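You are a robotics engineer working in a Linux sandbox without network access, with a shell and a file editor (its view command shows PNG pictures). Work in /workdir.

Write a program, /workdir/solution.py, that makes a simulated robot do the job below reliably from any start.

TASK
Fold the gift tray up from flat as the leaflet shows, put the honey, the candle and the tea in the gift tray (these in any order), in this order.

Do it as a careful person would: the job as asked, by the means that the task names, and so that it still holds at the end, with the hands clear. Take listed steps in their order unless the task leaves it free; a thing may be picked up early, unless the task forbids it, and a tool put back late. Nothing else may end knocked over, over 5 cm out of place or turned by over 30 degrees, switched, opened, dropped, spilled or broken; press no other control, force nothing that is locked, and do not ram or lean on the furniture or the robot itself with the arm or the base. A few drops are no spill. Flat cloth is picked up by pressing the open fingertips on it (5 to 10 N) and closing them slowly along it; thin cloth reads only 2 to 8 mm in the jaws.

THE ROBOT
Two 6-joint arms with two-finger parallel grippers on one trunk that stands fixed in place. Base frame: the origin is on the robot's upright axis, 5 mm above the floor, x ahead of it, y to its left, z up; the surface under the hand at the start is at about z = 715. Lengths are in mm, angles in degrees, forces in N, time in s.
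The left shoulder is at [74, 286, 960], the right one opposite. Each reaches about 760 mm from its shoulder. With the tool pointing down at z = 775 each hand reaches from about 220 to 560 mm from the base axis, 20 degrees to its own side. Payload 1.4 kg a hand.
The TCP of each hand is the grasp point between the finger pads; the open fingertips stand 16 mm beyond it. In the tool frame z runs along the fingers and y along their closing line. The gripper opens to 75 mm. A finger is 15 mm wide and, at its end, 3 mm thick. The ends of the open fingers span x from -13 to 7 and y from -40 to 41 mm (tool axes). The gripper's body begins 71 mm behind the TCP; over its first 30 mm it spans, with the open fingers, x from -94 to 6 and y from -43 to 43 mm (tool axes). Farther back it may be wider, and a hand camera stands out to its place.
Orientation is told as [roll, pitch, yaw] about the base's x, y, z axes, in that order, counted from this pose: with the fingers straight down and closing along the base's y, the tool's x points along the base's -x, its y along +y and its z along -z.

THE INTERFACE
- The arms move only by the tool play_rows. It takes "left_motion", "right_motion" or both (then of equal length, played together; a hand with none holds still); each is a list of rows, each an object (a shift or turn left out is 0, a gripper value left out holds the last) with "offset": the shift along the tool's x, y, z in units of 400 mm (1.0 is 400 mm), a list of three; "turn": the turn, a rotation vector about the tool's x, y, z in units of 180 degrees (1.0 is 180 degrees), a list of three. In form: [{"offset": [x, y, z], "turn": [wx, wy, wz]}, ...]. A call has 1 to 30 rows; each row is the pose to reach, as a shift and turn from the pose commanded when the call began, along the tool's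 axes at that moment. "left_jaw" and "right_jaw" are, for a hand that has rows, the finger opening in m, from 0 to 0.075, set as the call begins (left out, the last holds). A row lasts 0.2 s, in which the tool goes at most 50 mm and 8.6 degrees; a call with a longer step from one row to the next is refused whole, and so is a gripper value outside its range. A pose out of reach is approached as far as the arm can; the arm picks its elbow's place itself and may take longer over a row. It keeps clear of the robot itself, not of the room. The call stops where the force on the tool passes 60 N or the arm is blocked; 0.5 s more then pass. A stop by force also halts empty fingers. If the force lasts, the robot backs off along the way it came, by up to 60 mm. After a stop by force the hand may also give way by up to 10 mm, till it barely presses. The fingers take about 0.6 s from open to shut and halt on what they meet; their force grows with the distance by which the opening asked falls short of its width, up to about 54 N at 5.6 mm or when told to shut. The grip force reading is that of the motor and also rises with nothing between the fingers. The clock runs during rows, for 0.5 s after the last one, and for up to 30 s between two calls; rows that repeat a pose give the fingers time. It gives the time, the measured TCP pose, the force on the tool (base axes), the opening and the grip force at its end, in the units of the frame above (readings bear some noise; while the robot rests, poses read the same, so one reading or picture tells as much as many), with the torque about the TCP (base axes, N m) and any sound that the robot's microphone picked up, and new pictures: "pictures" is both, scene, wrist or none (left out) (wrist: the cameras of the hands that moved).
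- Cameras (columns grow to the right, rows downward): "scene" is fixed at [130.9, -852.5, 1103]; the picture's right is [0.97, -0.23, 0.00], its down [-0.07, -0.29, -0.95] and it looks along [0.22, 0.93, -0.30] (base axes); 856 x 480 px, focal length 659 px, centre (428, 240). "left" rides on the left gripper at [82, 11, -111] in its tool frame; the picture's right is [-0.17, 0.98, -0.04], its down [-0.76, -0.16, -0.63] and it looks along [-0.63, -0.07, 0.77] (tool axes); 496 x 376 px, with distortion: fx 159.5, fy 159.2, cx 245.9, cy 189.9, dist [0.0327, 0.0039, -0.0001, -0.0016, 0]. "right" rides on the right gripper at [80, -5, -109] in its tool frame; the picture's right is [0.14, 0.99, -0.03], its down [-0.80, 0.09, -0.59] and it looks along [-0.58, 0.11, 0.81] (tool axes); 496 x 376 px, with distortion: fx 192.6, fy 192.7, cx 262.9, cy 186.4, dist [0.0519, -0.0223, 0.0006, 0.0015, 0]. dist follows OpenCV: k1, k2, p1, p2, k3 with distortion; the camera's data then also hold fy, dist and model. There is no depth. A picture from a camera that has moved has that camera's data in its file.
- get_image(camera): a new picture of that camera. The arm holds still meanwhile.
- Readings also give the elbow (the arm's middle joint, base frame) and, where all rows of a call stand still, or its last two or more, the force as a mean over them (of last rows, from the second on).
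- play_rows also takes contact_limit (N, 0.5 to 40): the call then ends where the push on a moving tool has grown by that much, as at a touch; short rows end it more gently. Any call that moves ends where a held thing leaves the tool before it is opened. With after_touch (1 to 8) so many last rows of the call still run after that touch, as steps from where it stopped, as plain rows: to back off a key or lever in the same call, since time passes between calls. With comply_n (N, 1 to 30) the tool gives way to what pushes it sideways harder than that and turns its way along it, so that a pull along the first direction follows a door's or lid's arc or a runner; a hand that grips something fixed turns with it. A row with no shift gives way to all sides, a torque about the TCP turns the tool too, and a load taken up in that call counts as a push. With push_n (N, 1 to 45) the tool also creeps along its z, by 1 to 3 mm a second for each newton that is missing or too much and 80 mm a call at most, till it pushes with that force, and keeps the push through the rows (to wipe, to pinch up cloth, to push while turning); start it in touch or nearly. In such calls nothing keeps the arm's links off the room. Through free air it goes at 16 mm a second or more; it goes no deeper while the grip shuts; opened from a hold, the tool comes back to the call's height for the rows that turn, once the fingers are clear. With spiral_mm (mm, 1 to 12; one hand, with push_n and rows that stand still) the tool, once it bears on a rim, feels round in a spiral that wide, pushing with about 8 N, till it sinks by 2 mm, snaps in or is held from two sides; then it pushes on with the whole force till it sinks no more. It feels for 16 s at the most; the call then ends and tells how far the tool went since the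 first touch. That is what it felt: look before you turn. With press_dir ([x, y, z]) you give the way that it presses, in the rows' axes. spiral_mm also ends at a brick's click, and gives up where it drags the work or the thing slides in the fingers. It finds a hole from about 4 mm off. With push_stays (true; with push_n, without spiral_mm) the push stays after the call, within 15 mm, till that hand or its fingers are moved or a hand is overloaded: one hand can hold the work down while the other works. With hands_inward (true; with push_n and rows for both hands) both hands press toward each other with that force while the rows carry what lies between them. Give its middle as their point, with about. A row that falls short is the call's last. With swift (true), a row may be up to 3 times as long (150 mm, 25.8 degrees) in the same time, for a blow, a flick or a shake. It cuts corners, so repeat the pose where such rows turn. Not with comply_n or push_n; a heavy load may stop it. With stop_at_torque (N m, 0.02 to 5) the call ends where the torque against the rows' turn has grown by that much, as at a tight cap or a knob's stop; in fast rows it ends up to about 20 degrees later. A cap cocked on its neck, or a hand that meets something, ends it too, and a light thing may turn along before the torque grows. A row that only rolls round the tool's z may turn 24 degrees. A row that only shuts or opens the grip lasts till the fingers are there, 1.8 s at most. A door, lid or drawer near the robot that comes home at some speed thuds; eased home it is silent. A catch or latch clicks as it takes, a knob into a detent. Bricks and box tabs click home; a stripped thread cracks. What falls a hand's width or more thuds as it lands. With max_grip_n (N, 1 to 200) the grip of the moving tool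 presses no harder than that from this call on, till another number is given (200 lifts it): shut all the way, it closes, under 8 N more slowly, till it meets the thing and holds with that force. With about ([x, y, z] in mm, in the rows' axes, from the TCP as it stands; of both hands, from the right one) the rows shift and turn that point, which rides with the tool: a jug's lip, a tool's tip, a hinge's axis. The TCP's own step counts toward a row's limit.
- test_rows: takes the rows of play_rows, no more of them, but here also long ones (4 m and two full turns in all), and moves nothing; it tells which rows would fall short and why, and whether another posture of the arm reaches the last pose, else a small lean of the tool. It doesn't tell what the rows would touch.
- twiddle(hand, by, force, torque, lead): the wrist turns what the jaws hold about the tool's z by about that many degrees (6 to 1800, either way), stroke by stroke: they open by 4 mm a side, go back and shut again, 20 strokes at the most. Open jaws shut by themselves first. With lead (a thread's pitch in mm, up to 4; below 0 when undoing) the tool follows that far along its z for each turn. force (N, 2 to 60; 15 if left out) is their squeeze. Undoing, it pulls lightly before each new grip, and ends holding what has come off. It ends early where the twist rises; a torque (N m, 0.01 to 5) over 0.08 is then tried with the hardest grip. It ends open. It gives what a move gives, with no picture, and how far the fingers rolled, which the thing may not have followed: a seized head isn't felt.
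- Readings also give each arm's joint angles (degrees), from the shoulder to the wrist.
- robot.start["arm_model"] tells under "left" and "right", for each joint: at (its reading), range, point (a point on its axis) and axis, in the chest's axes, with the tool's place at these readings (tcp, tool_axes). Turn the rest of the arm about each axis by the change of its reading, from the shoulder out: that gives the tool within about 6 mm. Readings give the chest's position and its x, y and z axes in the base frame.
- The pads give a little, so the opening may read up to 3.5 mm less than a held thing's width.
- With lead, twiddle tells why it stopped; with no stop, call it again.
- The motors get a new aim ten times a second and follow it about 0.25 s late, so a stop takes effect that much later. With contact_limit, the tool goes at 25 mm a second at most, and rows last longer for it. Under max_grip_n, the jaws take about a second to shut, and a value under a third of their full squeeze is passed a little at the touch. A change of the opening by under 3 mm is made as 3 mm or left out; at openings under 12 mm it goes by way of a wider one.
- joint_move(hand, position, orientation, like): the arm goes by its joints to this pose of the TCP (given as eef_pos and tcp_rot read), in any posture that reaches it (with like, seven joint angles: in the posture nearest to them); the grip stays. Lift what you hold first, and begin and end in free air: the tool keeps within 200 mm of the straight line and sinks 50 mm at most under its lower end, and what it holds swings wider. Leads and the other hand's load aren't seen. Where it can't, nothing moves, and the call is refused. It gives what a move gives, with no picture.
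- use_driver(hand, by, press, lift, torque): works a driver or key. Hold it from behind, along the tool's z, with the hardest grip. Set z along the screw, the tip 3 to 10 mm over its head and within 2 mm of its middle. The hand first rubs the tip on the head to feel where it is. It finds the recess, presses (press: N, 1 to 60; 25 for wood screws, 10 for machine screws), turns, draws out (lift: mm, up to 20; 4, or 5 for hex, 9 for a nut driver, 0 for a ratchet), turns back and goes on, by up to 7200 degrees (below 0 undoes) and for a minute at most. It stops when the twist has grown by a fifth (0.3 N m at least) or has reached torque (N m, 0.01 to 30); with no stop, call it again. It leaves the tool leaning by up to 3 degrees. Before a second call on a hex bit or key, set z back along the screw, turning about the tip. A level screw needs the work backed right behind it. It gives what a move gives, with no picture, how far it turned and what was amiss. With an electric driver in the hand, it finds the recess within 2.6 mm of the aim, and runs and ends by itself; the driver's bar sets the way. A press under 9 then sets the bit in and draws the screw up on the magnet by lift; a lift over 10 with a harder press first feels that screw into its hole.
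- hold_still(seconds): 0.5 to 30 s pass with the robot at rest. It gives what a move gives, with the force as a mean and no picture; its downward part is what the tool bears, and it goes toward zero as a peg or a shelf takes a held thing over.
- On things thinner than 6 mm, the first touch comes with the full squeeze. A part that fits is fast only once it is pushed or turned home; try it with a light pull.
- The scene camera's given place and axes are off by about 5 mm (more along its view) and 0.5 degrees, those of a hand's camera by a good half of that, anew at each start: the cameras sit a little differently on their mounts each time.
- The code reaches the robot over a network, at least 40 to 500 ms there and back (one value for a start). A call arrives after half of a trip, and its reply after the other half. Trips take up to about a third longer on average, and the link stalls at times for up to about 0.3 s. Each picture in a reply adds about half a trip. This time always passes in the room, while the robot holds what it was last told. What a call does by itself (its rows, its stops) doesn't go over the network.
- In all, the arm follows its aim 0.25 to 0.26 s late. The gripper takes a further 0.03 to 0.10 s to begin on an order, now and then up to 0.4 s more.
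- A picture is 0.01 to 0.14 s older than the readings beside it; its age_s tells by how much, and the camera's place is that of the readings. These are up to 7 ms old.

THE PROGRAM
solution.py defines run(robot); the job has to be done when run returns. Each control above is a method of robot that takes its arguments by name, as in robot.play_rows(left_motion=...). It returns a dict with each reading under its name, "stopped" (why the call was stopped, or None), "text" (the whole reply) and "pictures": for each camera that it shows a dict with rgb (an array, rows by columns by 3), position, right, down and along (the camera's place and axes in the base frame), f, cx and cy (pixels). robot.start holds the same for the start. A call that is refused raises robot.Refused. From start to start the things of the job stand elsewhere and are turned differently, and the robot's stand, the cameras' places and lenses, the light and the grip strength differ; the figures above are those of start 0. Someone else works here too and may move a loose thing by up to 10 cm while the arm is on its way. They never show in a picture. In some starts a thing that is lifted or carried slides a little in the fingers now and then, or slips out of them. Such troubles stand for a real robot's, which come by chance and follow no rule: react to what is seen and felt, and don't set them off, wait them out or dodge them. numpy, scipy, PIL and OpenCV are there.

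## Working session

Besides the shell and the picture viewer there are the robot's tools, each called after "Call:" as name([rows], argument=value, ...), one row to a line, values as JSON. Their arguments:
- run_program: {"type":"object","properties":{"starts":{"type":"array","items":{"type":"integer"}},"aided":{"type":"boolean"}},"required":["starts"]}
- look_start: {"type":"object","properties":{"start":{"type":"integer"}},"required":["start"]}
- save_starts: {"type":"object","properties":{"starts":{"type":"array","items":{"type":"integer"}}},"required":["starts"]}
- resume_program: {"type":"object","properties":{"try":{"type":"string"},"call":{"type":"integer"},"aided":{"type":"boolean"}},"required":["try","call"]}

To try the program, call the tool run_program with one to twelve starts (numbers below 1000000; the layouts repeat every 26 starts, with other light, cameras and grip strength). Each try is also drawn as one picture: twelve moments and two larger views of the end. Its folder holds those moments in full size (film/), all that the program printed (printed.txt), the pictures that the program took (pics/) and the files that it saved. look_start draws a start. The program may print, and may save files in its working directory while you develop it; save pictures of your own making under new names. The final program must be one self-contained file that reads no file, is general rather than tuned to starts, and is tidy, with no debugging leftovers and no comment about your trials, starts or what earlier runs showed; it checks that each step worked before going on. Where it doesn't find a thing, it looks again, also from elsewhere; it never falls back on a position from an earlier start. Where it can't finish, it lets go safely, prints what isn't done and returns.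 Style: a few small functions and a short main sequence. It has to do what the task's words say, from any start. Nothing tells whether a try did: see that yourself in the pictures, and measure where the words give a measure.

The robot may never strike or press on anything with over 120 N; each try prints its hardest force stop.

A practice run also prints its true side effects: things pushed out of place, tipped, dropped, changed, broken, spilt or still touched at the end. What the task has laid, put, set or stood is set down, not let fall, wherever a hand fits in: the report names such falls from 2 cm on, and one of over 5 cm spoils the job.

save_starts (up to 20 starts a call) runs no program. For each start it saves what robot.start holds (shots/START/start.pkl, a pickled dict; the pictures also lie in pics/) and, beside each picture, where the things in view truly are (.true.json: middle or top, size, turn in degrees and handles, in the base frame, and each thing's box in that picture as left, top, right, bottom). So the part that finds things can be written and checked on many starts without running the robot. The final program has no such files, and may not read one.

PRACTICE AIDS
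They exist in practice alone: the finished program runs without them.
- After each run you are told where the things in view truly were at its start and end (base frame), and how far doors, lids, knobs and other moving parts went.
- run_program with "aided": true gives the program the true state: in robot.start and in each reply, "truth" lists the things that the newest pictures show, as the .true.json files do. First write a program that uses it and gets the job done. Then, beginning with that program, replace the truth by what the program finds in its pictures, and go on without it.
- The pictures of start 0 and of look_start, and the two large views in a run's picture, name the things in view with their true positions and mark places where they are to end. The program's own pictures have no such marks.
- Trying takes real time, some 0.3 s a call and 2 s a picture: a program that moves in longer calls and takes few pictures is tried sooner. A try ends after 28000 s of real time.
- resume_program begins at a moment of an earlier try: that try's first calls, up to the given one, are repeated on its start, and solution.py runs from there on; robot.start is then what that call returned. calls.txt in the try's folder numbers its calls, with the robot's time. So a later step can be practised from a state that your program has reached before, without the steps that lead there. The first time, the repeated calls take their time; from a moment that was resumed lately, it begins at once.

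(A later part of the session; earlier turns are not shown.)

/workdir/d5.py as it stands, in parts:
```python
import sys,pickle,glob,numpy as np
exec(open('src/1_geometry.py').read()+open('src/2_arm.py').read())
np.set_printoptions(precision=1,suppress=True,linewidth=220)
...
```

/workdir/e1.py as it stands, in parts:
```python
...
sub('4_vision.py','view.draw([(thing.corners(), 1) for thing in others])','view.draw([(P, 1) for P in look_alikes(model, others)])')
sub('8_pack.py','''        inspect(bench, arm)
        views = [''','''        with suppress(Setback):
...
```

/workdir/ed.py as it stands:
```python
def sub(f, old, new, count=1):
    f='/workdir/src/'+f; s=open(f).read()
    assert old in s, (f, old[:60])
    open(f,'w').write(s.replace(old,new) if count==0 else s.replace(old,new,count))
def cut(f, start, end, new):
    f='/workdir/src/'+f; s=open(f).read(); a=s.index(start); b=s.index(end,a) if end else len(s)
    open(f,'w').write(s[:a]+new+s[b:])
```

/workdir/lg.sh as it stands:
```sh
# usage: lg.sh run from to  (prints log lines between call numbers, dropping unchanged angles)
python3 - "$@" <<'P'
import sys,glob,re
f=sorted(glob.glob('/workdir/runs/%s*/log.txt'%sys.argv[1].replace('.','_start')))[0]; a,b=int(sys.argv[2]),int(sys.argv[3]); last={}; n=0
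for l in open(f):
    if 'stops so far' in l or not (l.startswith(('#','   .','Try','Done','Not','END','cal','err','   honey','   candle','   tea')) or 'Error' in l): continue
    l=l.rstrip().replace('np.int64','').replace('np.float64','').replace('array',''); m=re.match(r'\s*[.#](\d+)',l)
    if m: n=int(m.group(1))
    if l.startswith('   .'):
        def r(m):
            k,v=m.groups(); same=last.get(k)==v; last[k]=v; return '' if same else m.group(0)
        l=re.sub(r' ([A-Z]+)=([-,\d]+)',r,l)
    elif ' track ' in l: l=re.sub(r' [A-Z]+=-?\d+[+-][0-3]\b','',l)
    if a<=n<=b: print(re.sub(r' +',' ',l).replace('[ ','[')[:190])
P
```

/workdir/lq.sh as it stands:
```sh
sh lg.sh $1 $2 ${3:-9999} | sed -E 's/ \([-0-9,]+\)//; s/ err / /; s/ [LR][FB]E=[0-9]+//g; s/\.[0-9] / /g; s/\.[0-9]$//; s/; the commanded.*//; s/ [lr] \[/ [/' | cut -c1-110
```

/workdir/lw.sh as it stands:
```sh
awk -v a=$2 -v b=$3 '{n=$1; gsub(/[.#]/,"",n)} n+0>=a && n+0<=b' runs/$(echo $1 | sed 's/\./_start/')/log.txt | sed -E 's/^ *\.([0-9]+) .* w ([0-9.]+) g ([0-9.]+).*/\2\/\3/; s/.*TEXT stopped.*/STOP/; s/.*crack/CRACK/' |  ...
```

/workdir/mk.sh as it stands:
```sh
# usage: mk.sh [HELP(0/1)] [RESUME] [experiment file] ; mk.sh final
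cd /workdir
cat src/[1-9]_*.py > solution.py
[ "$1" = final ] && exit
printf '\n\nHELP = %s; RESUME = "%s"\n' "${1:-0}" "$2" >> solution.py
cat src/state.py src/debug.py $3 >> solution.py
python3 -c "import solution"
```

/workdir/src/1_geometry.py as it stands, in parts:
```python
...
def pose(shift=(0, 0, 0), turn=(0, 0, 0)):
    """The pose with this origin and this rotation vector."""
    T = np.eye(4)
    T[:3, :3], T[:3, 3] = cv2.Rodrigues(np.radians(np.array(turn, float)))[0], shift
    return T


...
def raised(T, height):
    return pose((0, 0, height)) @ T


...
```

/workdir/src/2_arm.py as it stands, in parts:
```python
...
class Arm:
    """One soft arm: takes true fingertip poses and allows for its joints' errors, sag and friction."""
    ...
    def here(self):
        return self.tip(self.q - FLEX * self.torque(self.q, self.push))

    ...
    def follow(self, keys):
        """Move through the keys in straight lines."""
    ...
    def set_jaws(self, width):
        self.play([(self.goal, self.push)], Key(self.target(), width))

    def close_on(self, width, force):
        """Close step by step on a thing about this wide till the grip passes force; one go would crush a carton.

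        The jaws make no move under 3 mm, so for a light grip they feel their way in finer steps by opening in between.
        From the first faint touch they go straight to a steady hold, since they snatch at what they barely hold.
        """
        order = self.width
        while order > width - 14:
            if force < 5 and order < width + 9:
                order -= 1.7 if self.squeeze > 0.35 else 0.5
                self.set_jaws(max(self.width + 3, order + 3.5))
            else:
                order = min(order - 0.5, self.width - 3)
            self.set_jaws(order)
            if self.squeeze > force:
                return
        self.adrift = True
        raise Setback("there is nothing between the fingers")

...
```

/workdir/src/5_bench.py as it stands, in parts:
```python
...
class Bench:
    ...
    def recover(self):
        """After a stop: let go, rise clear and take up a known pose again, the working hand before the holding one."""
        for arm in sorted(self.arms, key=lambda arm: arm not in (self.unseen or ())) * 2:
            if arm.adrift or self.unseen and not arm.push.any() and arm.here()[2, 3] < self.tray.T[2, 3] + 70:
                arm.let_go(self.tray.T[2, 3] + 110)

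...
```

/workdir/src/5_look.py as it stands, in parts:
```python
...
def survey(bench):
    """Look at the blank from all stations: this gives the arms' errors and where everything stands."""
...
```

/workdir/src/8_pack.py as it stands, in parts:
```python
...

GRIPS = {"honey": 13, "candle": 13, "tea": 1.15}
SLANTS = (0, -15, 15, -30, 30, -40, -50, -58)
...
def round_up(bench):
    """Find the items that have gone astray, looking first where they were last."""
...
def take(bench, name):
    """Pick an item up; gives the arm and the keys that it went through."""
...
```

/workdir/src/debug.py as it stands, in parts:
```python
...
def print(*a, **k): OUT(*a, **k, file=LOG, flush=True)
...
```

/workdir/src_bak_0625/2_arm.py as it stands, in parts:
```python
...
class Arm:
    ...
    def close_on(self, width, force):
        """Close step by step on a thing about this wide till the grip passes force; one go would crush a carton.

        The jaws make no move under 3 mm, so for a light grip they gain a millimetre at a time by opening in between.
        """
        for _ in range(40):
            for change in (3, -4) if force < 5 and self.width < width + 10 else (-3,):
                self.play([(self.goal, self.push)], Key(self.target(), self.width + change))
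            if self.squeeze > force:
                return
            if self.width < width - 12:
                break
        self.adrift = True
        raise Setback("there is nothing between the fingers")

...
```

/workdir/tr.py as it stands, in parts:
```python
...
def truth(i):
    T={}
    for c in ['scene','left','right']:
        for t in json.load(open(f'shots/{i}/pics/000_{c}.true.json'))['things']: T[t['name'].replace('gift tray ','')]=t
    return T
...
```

View /tmp/m.png

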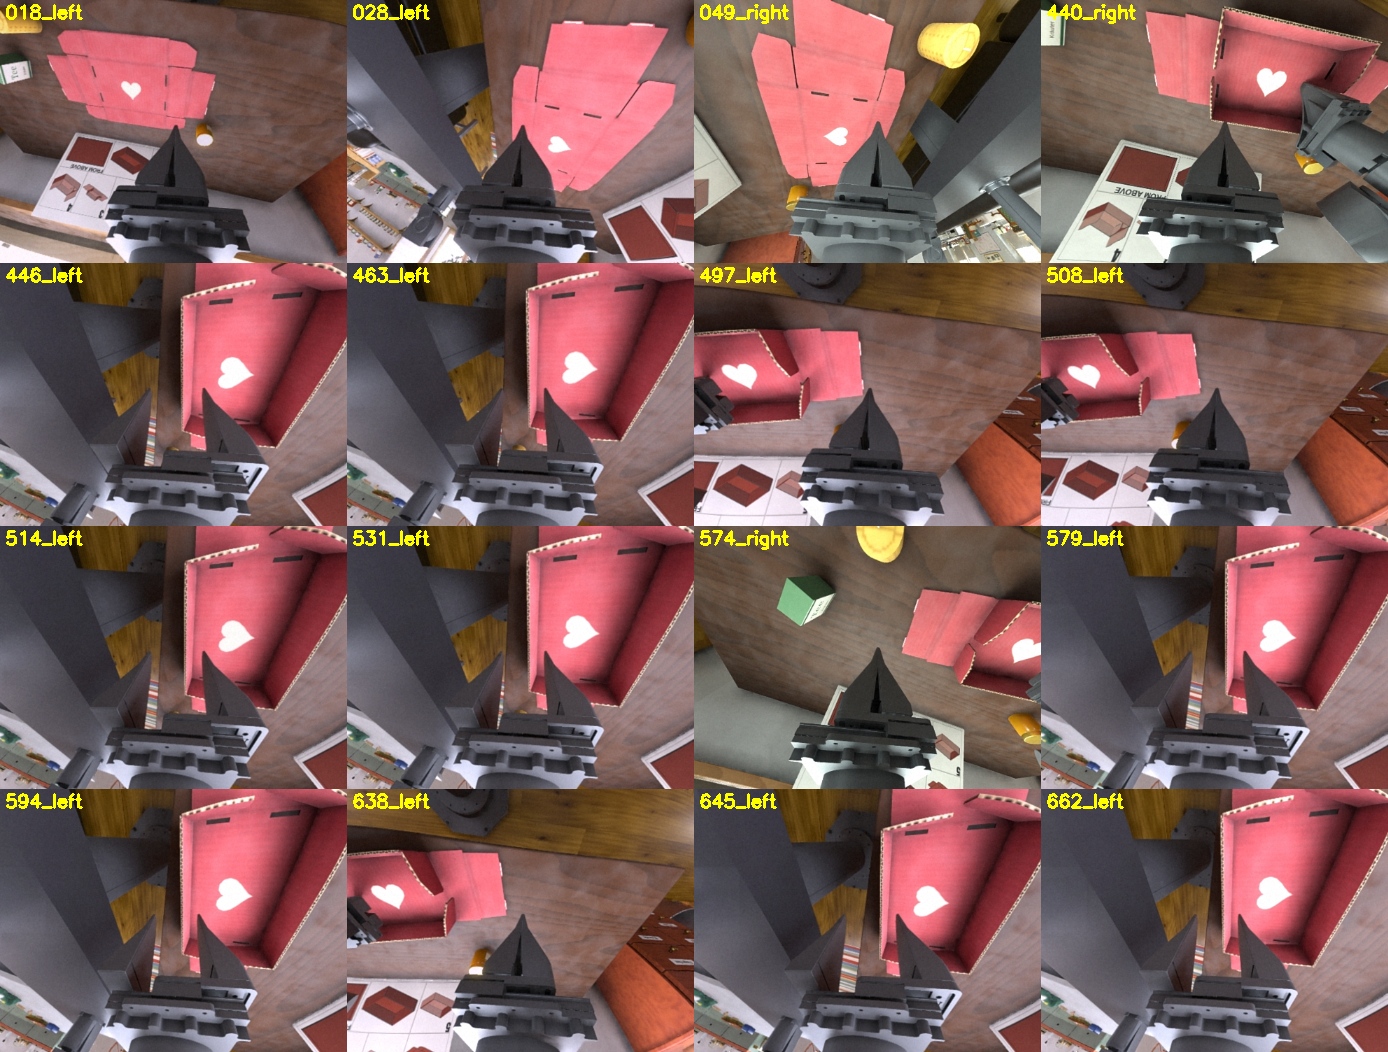

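```bash
cd /workdir && cat > dev/exp_short.py <<'EOF'
_repeat = repeat
def repeat(bench, step, done, tries, what):
    return _repeat(bench, step, done, 3 if tries == 14 else tries, what)
EOF
sh mk.sh 0 "" dev/exp_short.py
```

```text
(no output)
```

Call:
run_program(starts=[89,81,85], aided=true)

```text
start 89: the program ran to its end; ended at 1567 s after 722 calls; force stops 0; side effects: none; picture: runs/141_start89/film.png
truly, at the start (base frame, mm): gift tray middle [396.0, -99.0, 726.0], turned 83.0 degrees; honey middle [519.0, 111.0, 752.0], turned -177.0 degrees; gift tray inside top [392.0, -99.0, 727.0], turned 83.0 degrees; candle middle [243.0, -296.0, 762.0], turned -177.0 degrees; tea middle [332.0, -399.0, 760.0], turned 147.0 degrees; gift tray left back ear middle [289.0, -217.0, 726.0], turned to 0.0 degrees (shut 90.0, open 0.0); gift tray right back ear middle [320.0, 40.0, 726.0], turned to 0.0 degrees (shut 90.0, open 0.0); gift tray left wall top middle [377.0, -258.0, 726.0], turned to 0.0 degrees (shut 90.0, open 0.0); gift tray left outer wall middle [380.0, -228.0, 726.0], turned to 0.0 degrees (shut 90.0, open 0.0); gift tray left inner wall middle [373.0, -287.0, 726.0], turned to 0.0 degrees (shut 90.0, open 0.0); gift tray right outer wall middle [411.0, 30.0, 726.0], turned to 0.0 degrees (shut 90.0, open 0.0); gift tray right wall top middle [415.0, 59.0, 726.0], turned to 0.0 degrees (shut 90.0, open 0.0); gift tray back wall middle [303.0, -88.0, 726.0], turned to 0.0 degrees (shut 90.0, open 0.0); gift tray right inner wall middle [418.0, 89.0, 726.0], turned to 0.0 degrees (shut 90.0, open 0.0); gift tray left front ear middle [471.0, -239.0, 726.0], turned to 0.0 degrees (shut 90.0, open 0.0); gift tray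 front wall middle [488.0, -110.0, 726.0], turned to 0.0 degrees (shut 90.0, open 0.0)
truly, at the end (base frame, mm): gift tray middle [383.0, 25.0, 726.0], turned 88.0 degrees; honey middle [519.0, 111.0, 752.0], turned -177.0 degrees; gift tray inside top [379.0, 25.0, 727.0], turned 88.0 degrees; candle middle [238.0, -296.0, 762.0], turned -176.0 degrees; tea middle [332.0, -399.0, 760.0], turned 147.0 degrees; gift tray right wall top middle [387.0, 160.0, 770.0], turned to 52.2 degrees (shut 90.0, open 0.0); gift tray right inner wall middle [386.0, 134.0, 778.0], turned to 67.2 degrees (shut 90.0, open 0.0); gift tray right back ear middle [348.0, 128.0, 752.0], turned to 85.6 degrees (shut 90.0, open 0.0); gift tray right outer wall middle [386.0, 145.0, 746.0], turned to 51.4 degrees (shut 90.0, open 0.0); gift tray right front ear middle [424.0, 125.0, 752.0], turned to 87.3 degrees (shut 90.0, open 0.0); gift tray left wall top middle [380.0, -76.0, 779.0], turned to 83.2 degrees (shut 90.0, open 0.0); gift tray left back ear middle [342.0, -74.0, 752.0], turned to 89.6 degrees (shut 90.0, open 0.0); gift tray left outer wall middle [379.0, -79.0, 752.0], turned to 89.5 degrees (shut 90.0, open 0.0); gift tray left inner wall middle [380.0, -72.0, 753.0], turned to 96.0 degrees (shut 90.0, open 0.0); gift tray back wall middle [315.0, 27.0, 752.0], turned to 87.9 degrees (shut 90.0, open 0.0); gift tray front wall middle [450.0, 23.0, 752.0], turned to 88.0 degrees (shut 90.0, open 0.0)
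truly, parts that move: gift tray left back ear turns from 90 (shut) to 0 (open) degrees: 0 at the start, -11.4 to 156.5 on the way, 89.6 at the end; gift tray right back ear turns from 90 (shut) to 0 (open) degrees: 0 at the start, -11.4 to 152.1 on the way, 85.6 at the end; gift tray left wall top turns from 90 (shut) to 0 (open) degrees: 0 at the start, 0 to 99 on the way, 83.2 at the end; gift tray left outer wall turns from 90 (shut) to 0 (open) degrees: 0 at the start, 0 to 90.9 on the way, 89.5 at the end; gift tray left inner wall turns from 90 (shut) to 0 (open) degrees: 0 at the start, -0.6 to 111.1 on the way, 96 at the end; gift tray right outer wall turns from 90 (shut) to 0 (open) degrees: 0 at the start, 0 to 92.3 on the way, 51.4 at the end; gift tray right wall top turns from 90 (shut) to 0 (open) degrees: 0 at the start, 0 to 98.2 on the way, 52.2 at the end; gift tray back wall turns from 90 (shut) to 0 (open) degrees: 0 at the start, 0 to 140 on the way, 87.9 at the end
Not done: could not close both ends; the steps after it are left undone.
END calls 722 time 1566.9 cpu 107

start 81: the program ran to its end; ended at 1070 s after 503 calls; force stops 1, the hardest at 60 N; side effects: none; picture: runs/141_start81/film.png
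truly, at the start (base frame, mm): gift tray middle [402.0, 82.0, 723.0], turned -91.0 degrees; honey middle [306.0, 379.0, 752.0], turned 153.0 degrees; gift tray inside top [406.0, 81.0, 724.0], turned -91.0 degrees; candle middle [257.0, -237.0, 755.0], turned 4.0 degrees; tea middle [458.0, -184.0, 761.0], turned -30.0 degrees; gift tray right front ear middle [309.0, -47.0, 723.0], turned to 0.0 degrees (shut 90.0, open 0.0); gift tray left front ear middle [312.0, 212.0, 723.0], turned to 0.0 degrees (shut 90.0, open 0.0); gift tray front wall middle [309.0, 83.0, 723.0], turned to 0.0 degrees (shut 90.0, open 0.0); gift tray left outer wall middle [404.0, 212.0, 723.0], turned to 0.0 degrees (shut 90.0, open 0.0); gift tray right outer wall middle [401.0, -48.0, 723.0], turned to 0.0 degrees (shut 90.0, open 0.0); gift tray right wall top middle [400.0, -78.0, 723.0], turned to 0.0 degrees (shut 90.0, open 0.0); gift tray left wall top middle [405.0, 241.0, 723.0], turned to 0.0 degrees (shut 90.0, open 0.0); gift tray right inner wall middle [400.0, -108.0, 723.0], turned to 0.0 degrees (shut 90.0, open 0.0); gift tray left inner wall middle [405.0, 271.0, 723.0], turned to 0.0 degrees (shut 90.0, open 0.0); gift tray left back ear middle [496.0, 210.0, 723.0], turned to 0.0 degrees (shut 90.0, open 0.0); gift tray back wall middle [495.0, 80.0, 723.0], turned to 0.0 degrees (shut 90.0, open 0.0)
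truly, at the end (base frame, mm): gift tray middle [383.0, 90.0, 723.0], turned -88.0 degrees; honey middle [306.0, 379.0, 752.0], turned 153.0 degrees; gift tray inside top [387.0, 90.0, 724.0], turned -88.0 degrees; candle middle [257.0, -237.0, 755.0], turned 4.0 degrees; tea middle [458.0, -184.0, 761.0], turned -30.0 degrees; gift tray left wall top middle [379.0, 190.0, 776.0], turned to 82.6 degrees (shut 90.0, open 0.0); gift tray left outer wall middle [379.0, 194.0, 749.0], turned to 89.5 degrees (shut 90.0, open 0.0); gift tray left inner wall middle [380.0, 187.0, 751.0], turned to 96.6 degrees (shut 90.0, open 0.0); gift tray front wall middle [315.0, 88.0, 749.0], turned to 87.9 degrees (shut 90.0, open 0.0); gift tray right inner wall middle [388.0, -99.0, 723.0], turned to -1.3 degrees (shut 90.0, open 0.0); gift tray back wall middle [450.0, 92.0, 749.0], turned to 88.1 degrees (shut 90.0, open 0.0); gift tray right wall top middle [388.0, -70.0, 723.0], turned to 1.8 degrees (shut 90.0, open 0.0); gift tray right outer wall middle [387.0, -40.0, 723.0], turned to 0.0 degrees (shut 90.0, open 0.0); gift tray right front ear middle [348.0, -14.0, 749.0], turned to 83.8 degrees (shut 90.0, open 0.0); gift tray right back ear middle [424.0, -11.0, 749.0], turned to 84.6 degrees (shut 90.0, open 0.0)
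truly, parts that move: gift tray right front ear turns from 90 (shut) to 0 (open) degrees: 0 at the start, -17.5 to 151.3 on the way, 83.8 at the end; gift tray left front ear turns from 90 (shut) to 0 (open) degrees: 0 at the start, -17.5 to 156.9 on the way, 89.6 at the end; gift tray front wall turns from 90 (shut) to 0 (open) degrees: 0 at the start, 0 to 142.4 on the way, 87.9 at the end; gift tray left outer wall turns from 90 (shut) to 0 (open) degrees: 0 at the start, 0 to 90.5 on the way, 89.5 at the end; gift tray right outer wall turns from 90 (shut) to 0 (open) degrees: 0 at the start, 0 to 1.1 on the way, 0 at the end; gift tray right wall top turns from 90 (shut) to 0 (open) degrees: 0 at the start, 0 to 1.8 on the way, 1.8 at the end; gift tray left wall top turns from 90 (shut) to 0 (open) degrees: 0 at the start, -0.1 to 99.5 on the way, 82.6 at the end; gift tray right inner wall turns from 90 (shut) to 0 (open) degrees: 0 at the start, -1.5 to 0.2 on the way, -1.3 at the end
Trying again to fold the front wall: stopped in row 2 (left hand): the force on the tool passed its limit at 60 N (the readings are from after the sto
Not done: could not close both ends; the steps after it are left undone.
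END calls 503 time 1069.7 cpu 60

start 85: the program ran to its end; ended at 1564 s after 797 calls; force stops 0; side effects: gift tea broken; picture: runs/141_start85/film.png
truly, at the start (base frame, mm): gift tray middle [457.0, 69.0, 728.0], turned -84.0 degrees; honey middle [421.0, 461.0, 755.0], turned -155.0 degrees; gift tray inside top [461.0, 70.0, 729.0], turned -84.0 degrees; candle middle [599.0, -89.0, 759.0], turned -139.0 degrees; tea middle [526.0, -249.0, 763.0], turned 121.0 degrees; gift tray right front ear middle [379.0, -69.0, 728.0], turned to 0.0 degrees (shut 90.0, open 0.0); gift tray front wall middle [365.0, 60.0, 728.0], turned to 0.0 degrees (shut 90.0, open 0.0); gift tray right outer wall middle [470.0, -60.0, 728.0], turned to 0.0 degrees (shut 90.0, open 0.0); gift tray right wall top middle [473.0, -90.0, 728.0], turned to 0.0 degrees (shut 90.0, open 0.0); gift tray right inner wall middle [476.0, -119.0, 728.0], turned to 0.0 degrees (shut 90.0, open 0.0); gift tray left front ear middle [353.0, 189.0, 728.0], turned to 0.0 degrees (shut 90.0, open 0.0); gift tray left outer wall middle [445.0, 199.0, 728.0], turned to 0.0 degrees (shut 90.0, open 0.0); gift tray left wall top middle [442.0, 228.0, 728.0], turned to 0.0 degrees (shut 90.0, open 0.0); gift tray left inner wall middle [439.0, 258.0, 728.0], turned to 0.0 degrees (shut 90.0, open 0.0); gift tray right back ear middle [561.0, -51.0, 728.0], turned to 0.0 degrees (shut 90.0, open 0.0); gift tray back wall middle [550.0, 78.0, 728.0], turned to 0.0 degrees (shut 90.0, open 0.0)
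truly, at the end (base frame, mm): gift tray middle [403.0, 75.0, 727.0], turned -85.0 degrees; honey middle [381.0, 123.0, 758.0], turned 46.0 degrees; gift tray inside top [407.0, 75.0, 729.0], turned -85.0 degrees; candle middle [426.0, 76.0, 762.0], turned 162.0 degrees; tea middle [380.0, 10.0, 765.0], turned -176.0 degrees; gift tray left wall top middle [394.0, 175.0, 781.0], turned to 88.8 degrees (shut 90.0, open 0.0); gift tray left front ear middle [357.0, 171.0, 753.0], turned to 89.6 degrees (shut 90.0, open 0.0); gift tray left outer wall middle [394.0, 178.0, 754.0], turned to 89.5 degrees (shut 90.0, open 0.0); gift tray left inner wall middle [395.0, 171.0, 755.0], turned to 90.4 degrees (shut 90.0, open 0.0); gift tray front wall middle [337.0, 69.0, 754.0], turned to 89.4 degrees (shut 90.0, open 0.0); gift tray back wall middle [470.0, 81.0, 754.0], turned to 89.4 degrees (shut 90.0, open 0.0); gift tray right front ear middle [376.0, -28.0, 753.0], turned to 89.6 degrees (shut 90.0, open 0.0); gift tray right wall top middle [413.0, -25.0, 781.0], turned to 89.0 degrees (shut 90.0, open 0.0); gift tray right outer wall middle [413.0, -28.0, 754.0], turned to 89.5 degrees (shut 90.0, open 0.0); gift tray right inner wall middle [412.0, -21.0, 755.0], turned to 90.2 degrees (shut 90.0, open 0.0)
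truly, parts that move: gift tray right front ear turns from 90 (shut) to 0 (open) degrees: 0 at the start, -36 to 154.6 on the way, 89.6 at the end; gift tray front wall turns from 90 (shut) to 0 (open) degrees: 0 at the start, 0 to 148.6 on the way, 89.4 at the end; gift tray right outer wall turns from 90 (shut) to 0 (open) degrees: 0 at the start, 0 to 90.5 on the way, 89.5 at the end; gift tray right wall top turns from 90 (shut) to 0 (open) degrees: 0 at the start, 0 to 99.9 on the way, 89 at the end; gift tray right inner wall turns from 90 (shut) to 0 (open) degrees: 0 at the start, 0 to 119.5 on the way, 90.2 at the end; gift tray left front ear turns from 90 (shut) to 0 (open) degrees: 0 at the start, -28 to 154.4 on the way, 89.6 at the end; gift tray left outer wall turns from 90 (shut) to 0 (open) degrees: 0 at the start, 0 to 90.5 on the way, 89.5 at the end; gift tray left wall top turns from 90 (shut) to 0 (open) degrees: 0 at the start, 0 to 99.4 on the way, 88.8 at the end
Trying again to put all three items in the tray: stopped in row 1 (left hand): the held thing left the tool; the commanded pose is now the measured on
Done: the tray is folded and the honey, the candle and the tea are in it.
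END calls 797 time 1563.7 cpu 94
```

```bash
cd /workdir && cat lr.sh; grep -n "PLAN" runs/141_start89/log.txt | tail -14 | cut -c1-140; grep "PLAN" runs/141_start81/log.txt | tail -7 | cut -c1-140; grep -E "refit True tea|crack|Trying" runs/141_start85/log.txt | cut -c1-150
```

```text
sh lq.sh "$@" | grep -E '[LR][OTI]=|TEXT|PLAN|Trying' | grep -v track | sed -E 's/\] \[[-0-9 ]+\]/]/' | cut -c1-100
354:#332 t777 PLAN 1.0 r hold_stroke [] + 0.7 l ear_stroke ['left back ear', np.int64(0), 0, array([-17., -17.])]
377:#353 t828 PLAN 0.8 l hold_stroke [] + 1.0 r ear_stroke ['right front ear', np.int64(-60), 45, array([0., 0.])]
402:#376 t883 PLAN 1.0 l grip_stroke ['front wall', 0, -90, 0]
420:#393 t932 PLAN 0.5 l hold_stroke [] + 1.0 r ear_stroke ['right back ear', np.int64(-60), 0, array([12.,  0.])]
441:#413 t976 PLAN 1.0 l prop_stroke ['front wall', 0, -90, 0]
463:#434 t1013 PLAN 1.0 l prop_stroke ['back wall', 0, 90, 0]
483:#452 t1042 PLAN 1.0 r hold_stroke [] + 0.8 l nudge_stroke ['left outer', -10, 90, 0, 8]
509:#476 t1092 PLAN 1.0 l grip_stroke ['front wall', 0, -90, 0]
528:#494 t1139 PLAN 0.6 r hold_stroke [] + 1.0 l end_stroke ['left outer', 90, -10, 42]
580:#545 t1233 PLAN 1.0 l prop_stroke ['front wall', 0, -90, 0]
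604:#568 t1278 PLAN 1.0 l prop_stroke ['back wall', 0, 90, 0]
625:#587 t1308 PLAN 1.0 l hold_stroke [] + 1.0 r nudge_stroke ['right outer', 0, -90, 0, 8]
649:#609 t1350 PLAN 0.3 l hold_stroke [] + 1.0 r end_stroke ['right outer', -90, 0, 42]
700:#657 t1438 PLAN 0.6 r hold_stroke [] + 0.8 l force_stroke ['left outer', 90, 0, 42, 24, 39]
#325 t726 PLAN 0.4 l hold_stroke [] + 1.0 r ear_stroke ['right back ear', np.int64(-15), 0, array([-12.,   0.])]
#347 t774 PLAN 1.0 l prop_stroke ['front wall', 0, -90, 0]
#369 t813 PLAN 1.0 l prop_stroke ['back wall', 0, 90, 0]
#388 t841 PLAN 1.0 r hold_stroke [] + 1.0 l nudge_stroke ['left outer', 0, 90, 0, 8]
#412 t890 PLAN 1.0 r hold_stroke [] + 1.0 l end_stroke ['left outer', 90, 0, 42]
#459 t971 PLAN 1.0 l hold_stroke [] + 0.5 r nudge_stroke ['right outer', 0, -90, 10, 8]
#486 t1029 PLAN 1.0 l hold_stroke [] + 0.4 r nudge_stroke ['right outer', 10, -90, 10, 8]
#620 refit True tea (526,-249,121) d[ 6.6 -2.  -0.3] size[-1.2 -1.1 -0.6] r0.0 yaw1 tilt0
#623 refit True tea (526,-249,121) d[ 5.3  0.  -0.3] size[-1.2 -1.1 -0.6] r0.0 yaw1 tilt0
#661 TEXT heard: crack
#713 refit True tea (380,10,-176) d[5.3 1.7 1.2] size[-1.2 -1.1 -0.6] r0.0 yaw-2 tilt0
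Trying again to put all three items in the tray: stopped in row 1 (left hand): the held thing left the tool; the commanded pose is now the measured on
#796 refit True tea (380,10,-176) d[0.9 6.1 2.2] size[-1.2 -1.1 -0.6] r0.0 yaw1 tilt0
```

```bash
cd /workdir && sh lw.sh 141.85 640 720; cat lq.sh; sh lq.sh 141.81 474 500 | cut -c1-130; sh lq.sh 141.89 465 476 | cut -c1-130;  sh lq.sh 141.89 598 609 | cut -c1-130
```

```text
48.6/0.0 45.6/0.0 48.6/0.1 44.5/0.0 47.5/0.1 44.5/0.1 47.5/0.0 43.3/0.1 46.4/0.0 43.3/0.1 46.4/0.1 42.6/0.0 45.6/0.1 42.6/0.0 45.6/0.1 41.4/0.2 44.5/0.0 41.4/0.1 44.5/0.0 40.7/1.1 43.7/0.1 CRACK STOP 39.1/0.0 39.1/0.0 42.2/0.0 38.4/0.0 41.0/0.0 38.4/0.1 41.0/0.0 37.2/0.1 40.3/0.2 37.2/0.1 40.3/0.1 36.1/0.1 39.1/0.0 36.1/0.0 39.1/0.0 35.3/0.1 38.4/0.1 35.3/0.1 38.4/0.1 34.6/0.7 37.2/0.1 STOP 32.7/0.1 32.7/0.1 35.7/0.1 32.7/0.0 35.7/0.1 31.5/0.0 34.6/0.1 31.5/0.0 34.6/0.2 30.8/0.1 33.8/0.0 30.8/0.1 33.8/0.1 29.6/0.2 32.7/0.0 29.6/0.0 32.7/0.0 28.9/0.5 31.9/0.1 27.7/5.5 27.7/5.1 27.7/5.2 #702 track (404,78,5) d[ 2.7 - 27.7/5.4 27.7/5.3 27.7/5.8 27.7/5.2 27.7/5.1 27.7/5.1 55.9/0.0 55.9/0.1 0.0/40.0 #712 track (403,75,5) d[ 1.3 - #713 refit True honey (421,461 #713 refit True tea (380,10,-1 0.0/39.2 0.0/39.7 0.0/38.9 
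sh lg.sh $1 $2 ${3:-9999} | sed -E 's/ \([-0-9,]+\)//; s/ err / /; s/ [LR][FB]E=[0-9]+//g; s/\.[0-9] / /g; s/\.[0-9]$//; s/; the commanded.*//; s/ [lr] \[/ [/' | cut -c1-110
 .474 [0 -223 92] [0 1 -1] F [-3 -2 1] w 0 g 38
#475 track d[-0 1 -0.6] 0 tilt0 LT=82+7 LI=96-7
 .476 [-1 -224 92] [-1 0 -1] F [-2 -1 1] w 0 g 38
 .477 [-2 -225 7] [-2 0 -2] F [1 0 0] w 0 g 38
 .478 [-1 -226 9] [-1 -1 0] F [-1 -1 -1] w 0 g 38
 .479 [-2 -225 8] [-2 0 -1] F [2 1 -1] w 0 g 38
 .480 [-1 -226 8] [-1 -2 -1] F [1 2 -2] w 0 g 37
 .481 [-1 -227 0] [-1 -2 -1] F [1 1 9] w 0 g 38
 .482 [-1 -217 -1] [-1 1 -1] F [-2 -14 2] w 0 g 38
 .483 [-9 -155 61] [-9 11 -14] F [3 2 -1] w 0 g 38 RT=1 RI=-1
 .484 [0 -169 99] [0 0 0] F [0 0 -3] w 0 g 38
 .485 [-1 -249 113] [-1 -1 0] F [0 0 -2] w 0 g 38
#486 track d[1 -1 -0.2] -0 tilt0 LT=82+7 LI=96-7
#486 t1029 STEP right outer
#486 t1029 PLAN 1 l hold_stroke [] + 0 r nudge_stroke ['right outer', 10, -90, 10, 8]
 .487 [-10 -225 92] [0 0 0] F [1 -1 2] w 0 g 38
#488 track d[0 0 -0.8] -0 tilt0 LT=82+7 LI=96-7
 .489 [-10 -225 92] [0 0 -1] F [0 -1 1] w 0 g 38
 .490 [-13 -225 7] [-3 0 -2] F [0 0 2] w 0 g 38
 .491 [-11 -227 8] [-1 -2 -1] F [-1 1 -2] w 0 g 38
 .492 [-11 -224 8] [-1 1 -1] F [0 0 -2] w 0 g 39
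 .493 [-10 -226 8] [0 -1 -1] F [0 1 -2] w 0 g 38
 .494 [-11 -225 0] [-1 0 -1] F [-2 1 8] w 0 g 38
 .495 [-11 -215 0] [-1 3 -1] F [-2 -15 0] w 0 g 38
 .496 [-17 -154 63] [-7 12 -11] F [1 2 -1] w 0 g 38
 .497 [-9 -168 102] [1 1 3] F [0 1 -3] w 0 g 38
 .498 [-8 -247 116] [2 1 3] F [1 0 -3] w 0 g 38
#499 track d[3 -0 -0.5] -0 tilt0 LT=82+7 LI=96-7
Not done: could not close both ends; the steps after it are left undone.
 .500 [-100 -434 204] [-2 0 0] F [4 1 0] w 0 g 38
#465 track d[-6 0 0.2] -0 tilt0
 .466 [-12 225 89] [-2 0 -3] F [4 0 0] w 0 g 45
 .467 [-12 226 7] [-2 1 0] F [0 0 2] w 0 g 45 BW=87
 .468 [-12 226 6] [-2 1 -2] F [3 -1 -1] w 0 g 44
 .469 [-12 226 6] [-2 1 -2] F [-1 0 -1] w 0 g 45
 .470 [-8 225 9] [3 0 1] F [0 0 -2] w 0 g 45
 .471 [-13 224 -5] [-3 -1 -5] F [0 -1 4] w 0 g 44
 .472 [-12 211 -3] [-2 -7 -2] F [-3 13 1] w 0 g 45 LI=1
 .473 [-11 161 63] [-1 -6 -11] F [3 2 1] w 0 g 45 LO=4 LT=64 LI=13
 .474 [-8 171 100] [2 2 1] F [-1 0 -1] w 0 g 45 LT=32
 .475 [-8 248 112] [2 0 1] F [0 -1 -2] w 0 g 45
#476 track d[-5 4 0.4] 0 tilt0 LT=32-32 LI=0+32
#476 t1092 STEP left outer
#476 t1092 PLAN 1 l grip_stroke ['front wall', 0, -90, 0]
 .598 [-2 57 -3] [-2 -5 -4] F [1 2 32] w 0 g 45 BW=87
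 .599 [0 -225 91] [0 0 -1] F [-3 -1 1] w 0 g 44
#600 track d[-0 0 -0.1] 0 tilt0 LO=50+4 LT=34-35 LI=70+29
 .601 [-1 -226 90] [-1 -1 -2] F [2 1 -1] w 0 g 44
 .602 [-3 -227 7] [-3 -2 -1] F [0 1 1] w 0 g 45
 .603 [-1 -225 7] [-1 0 -1] F [-2 -1 2] w 0 g 45
 .604 [-2 -225 -1] [-2 0 -1] F [1 -1 8] w 0 g 45
 .605 [-1 -207 -1] [-1 11 -1] F [-3 -11 1] w 0 g 45
 .606 [-4 -166 61] [-4 0 -13] F [1 -2 1] w 0 g 45 RO=8 RT=46 RI=14
 .607 [1 -168 99] [1 1 0] F [0 0 -2] w 0 g 45 RT=19
 .608 [-1 -248 112] [-1 0 0] F [-1 1 -2] w 0 g 45
#609 track d[-0 -1 0.9] -0 tilt0 LO=50+5 LT=34-34 LI=70+29 RO=8-8 RT=19-20 RI=0+23
#609 t1350 STEP right outer
#609 t1350 PLAN 0 l hold_stroke [] + 1 r end_stroke ['right outer', -90, 0, 42]
```

```bash
cd /workdir && PYTHONPATH=. python3 - <<'EOF'
from ed import *
cut('2_arm.py','''        The jaws make no move under 3 mm, so for a light''','''            self.set_jaws(order)''','''        The jaws make no move under 3 mm, so for a light grip they gain a millimetre at a time by opening in between.
        They are asked for no more than just makes them do so, since the squeeze grows with what is asked.
        """
        order = self.width
        while order > width - 14:
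            fine = force < 5 and self.width < width + 9
            order = min(order - 0.1, self.width - (0.4 if fine else 3))
            if fine:
                self.set_jaws(self.width + 3)
''')
sub('8_pack.py','"tea": 1.15','"tea": 0.55')
EOF
cat > dev/exp_tea6.py <<'EOF'
def experiment(b):
    b.recover(); survey(b); Arm.holds = lambda s: True
    def z(): return b.robot.truth['tea']['centre'][2]
    for name in ['tea'] * 2:
        try:
            z0 = z(); round_up(b); arm, pick = take(b, name); held = pick[-1]; T = pick[-2].T
            out = ['GRIP est %.1f %.1f/%.1f z%d |' % (held.width, arm.width, arm.squeeze, z() - z0)]
            laden = partial(Key, width=held.width, load=held.load)
            arm.follow([laden(T)])
            for k in range(10):
                arm.set_jaws(arm.width + 3); arm.close_on(arm.width - 3, GRIPS[name]); out.append('%.1f/%.1f' % (arm.width, arm.squeeze))
                try:
                    h = arm.here()[2, 3] - z()
                    arm.follow([laden(raised(T, 15), rest=0), laden(pose((25, 0, 15)) @ T, speed=150, rest=0), laden(raised(T, 15), speed=150, rest=12)]); out.append('>%.1f s%d,' % (arm.squeeze, arm.here()[2, 3] - z() - h))
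                except Setback: out.append('LOST,')
                arm.follow([laden(T)])
            arm.follow(pick[-2::-1]); b.things[name] = b.astray.pop(name)
        except Setback as e:
            print('Trying', e); b.recover()
        print(*out)
EOF
sh mk.sh 0 "" dev/exp_tea6.py; sed -n '/def close_on/,/def settle/p' src/2_arm.py
```

```text
    def close_on(self, width, force):
        """Close step by step on a thing about this wide till the grip passes force; one go would crush a carton.

        The jaws make no move under 3 mm, so for a light grip they gain a millimetre at a time by opening in between.
        They are asked for no more than just makes them do so, since the squeeze grows with what is asked.
        """
        order = self.width
        while order > width - 14:
            fine = force < 5 and self.width < width + 9
            order = min(order - 0.1, self.width - (0.4 if fine else 3))
            if fine:
                self.set_jaws(self.width + 3)
            self.set_jaws(order)
            if self.squeeze > force:
                return
        self.adrift = True
        raise Setback("there is nothing between the fingers")

    def holds(self):
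        """Whether a thing is in the jaws; a light grip takes a few readings, or closing a little, to tell."""
        for key in (None, None, Key(self.target(), self.width - 3)):
            if self.squeeze < 0.55:
                self.play([(self.goal, self.push)], key)
        return self.squeeze > 0.55

    def settle(self):
```

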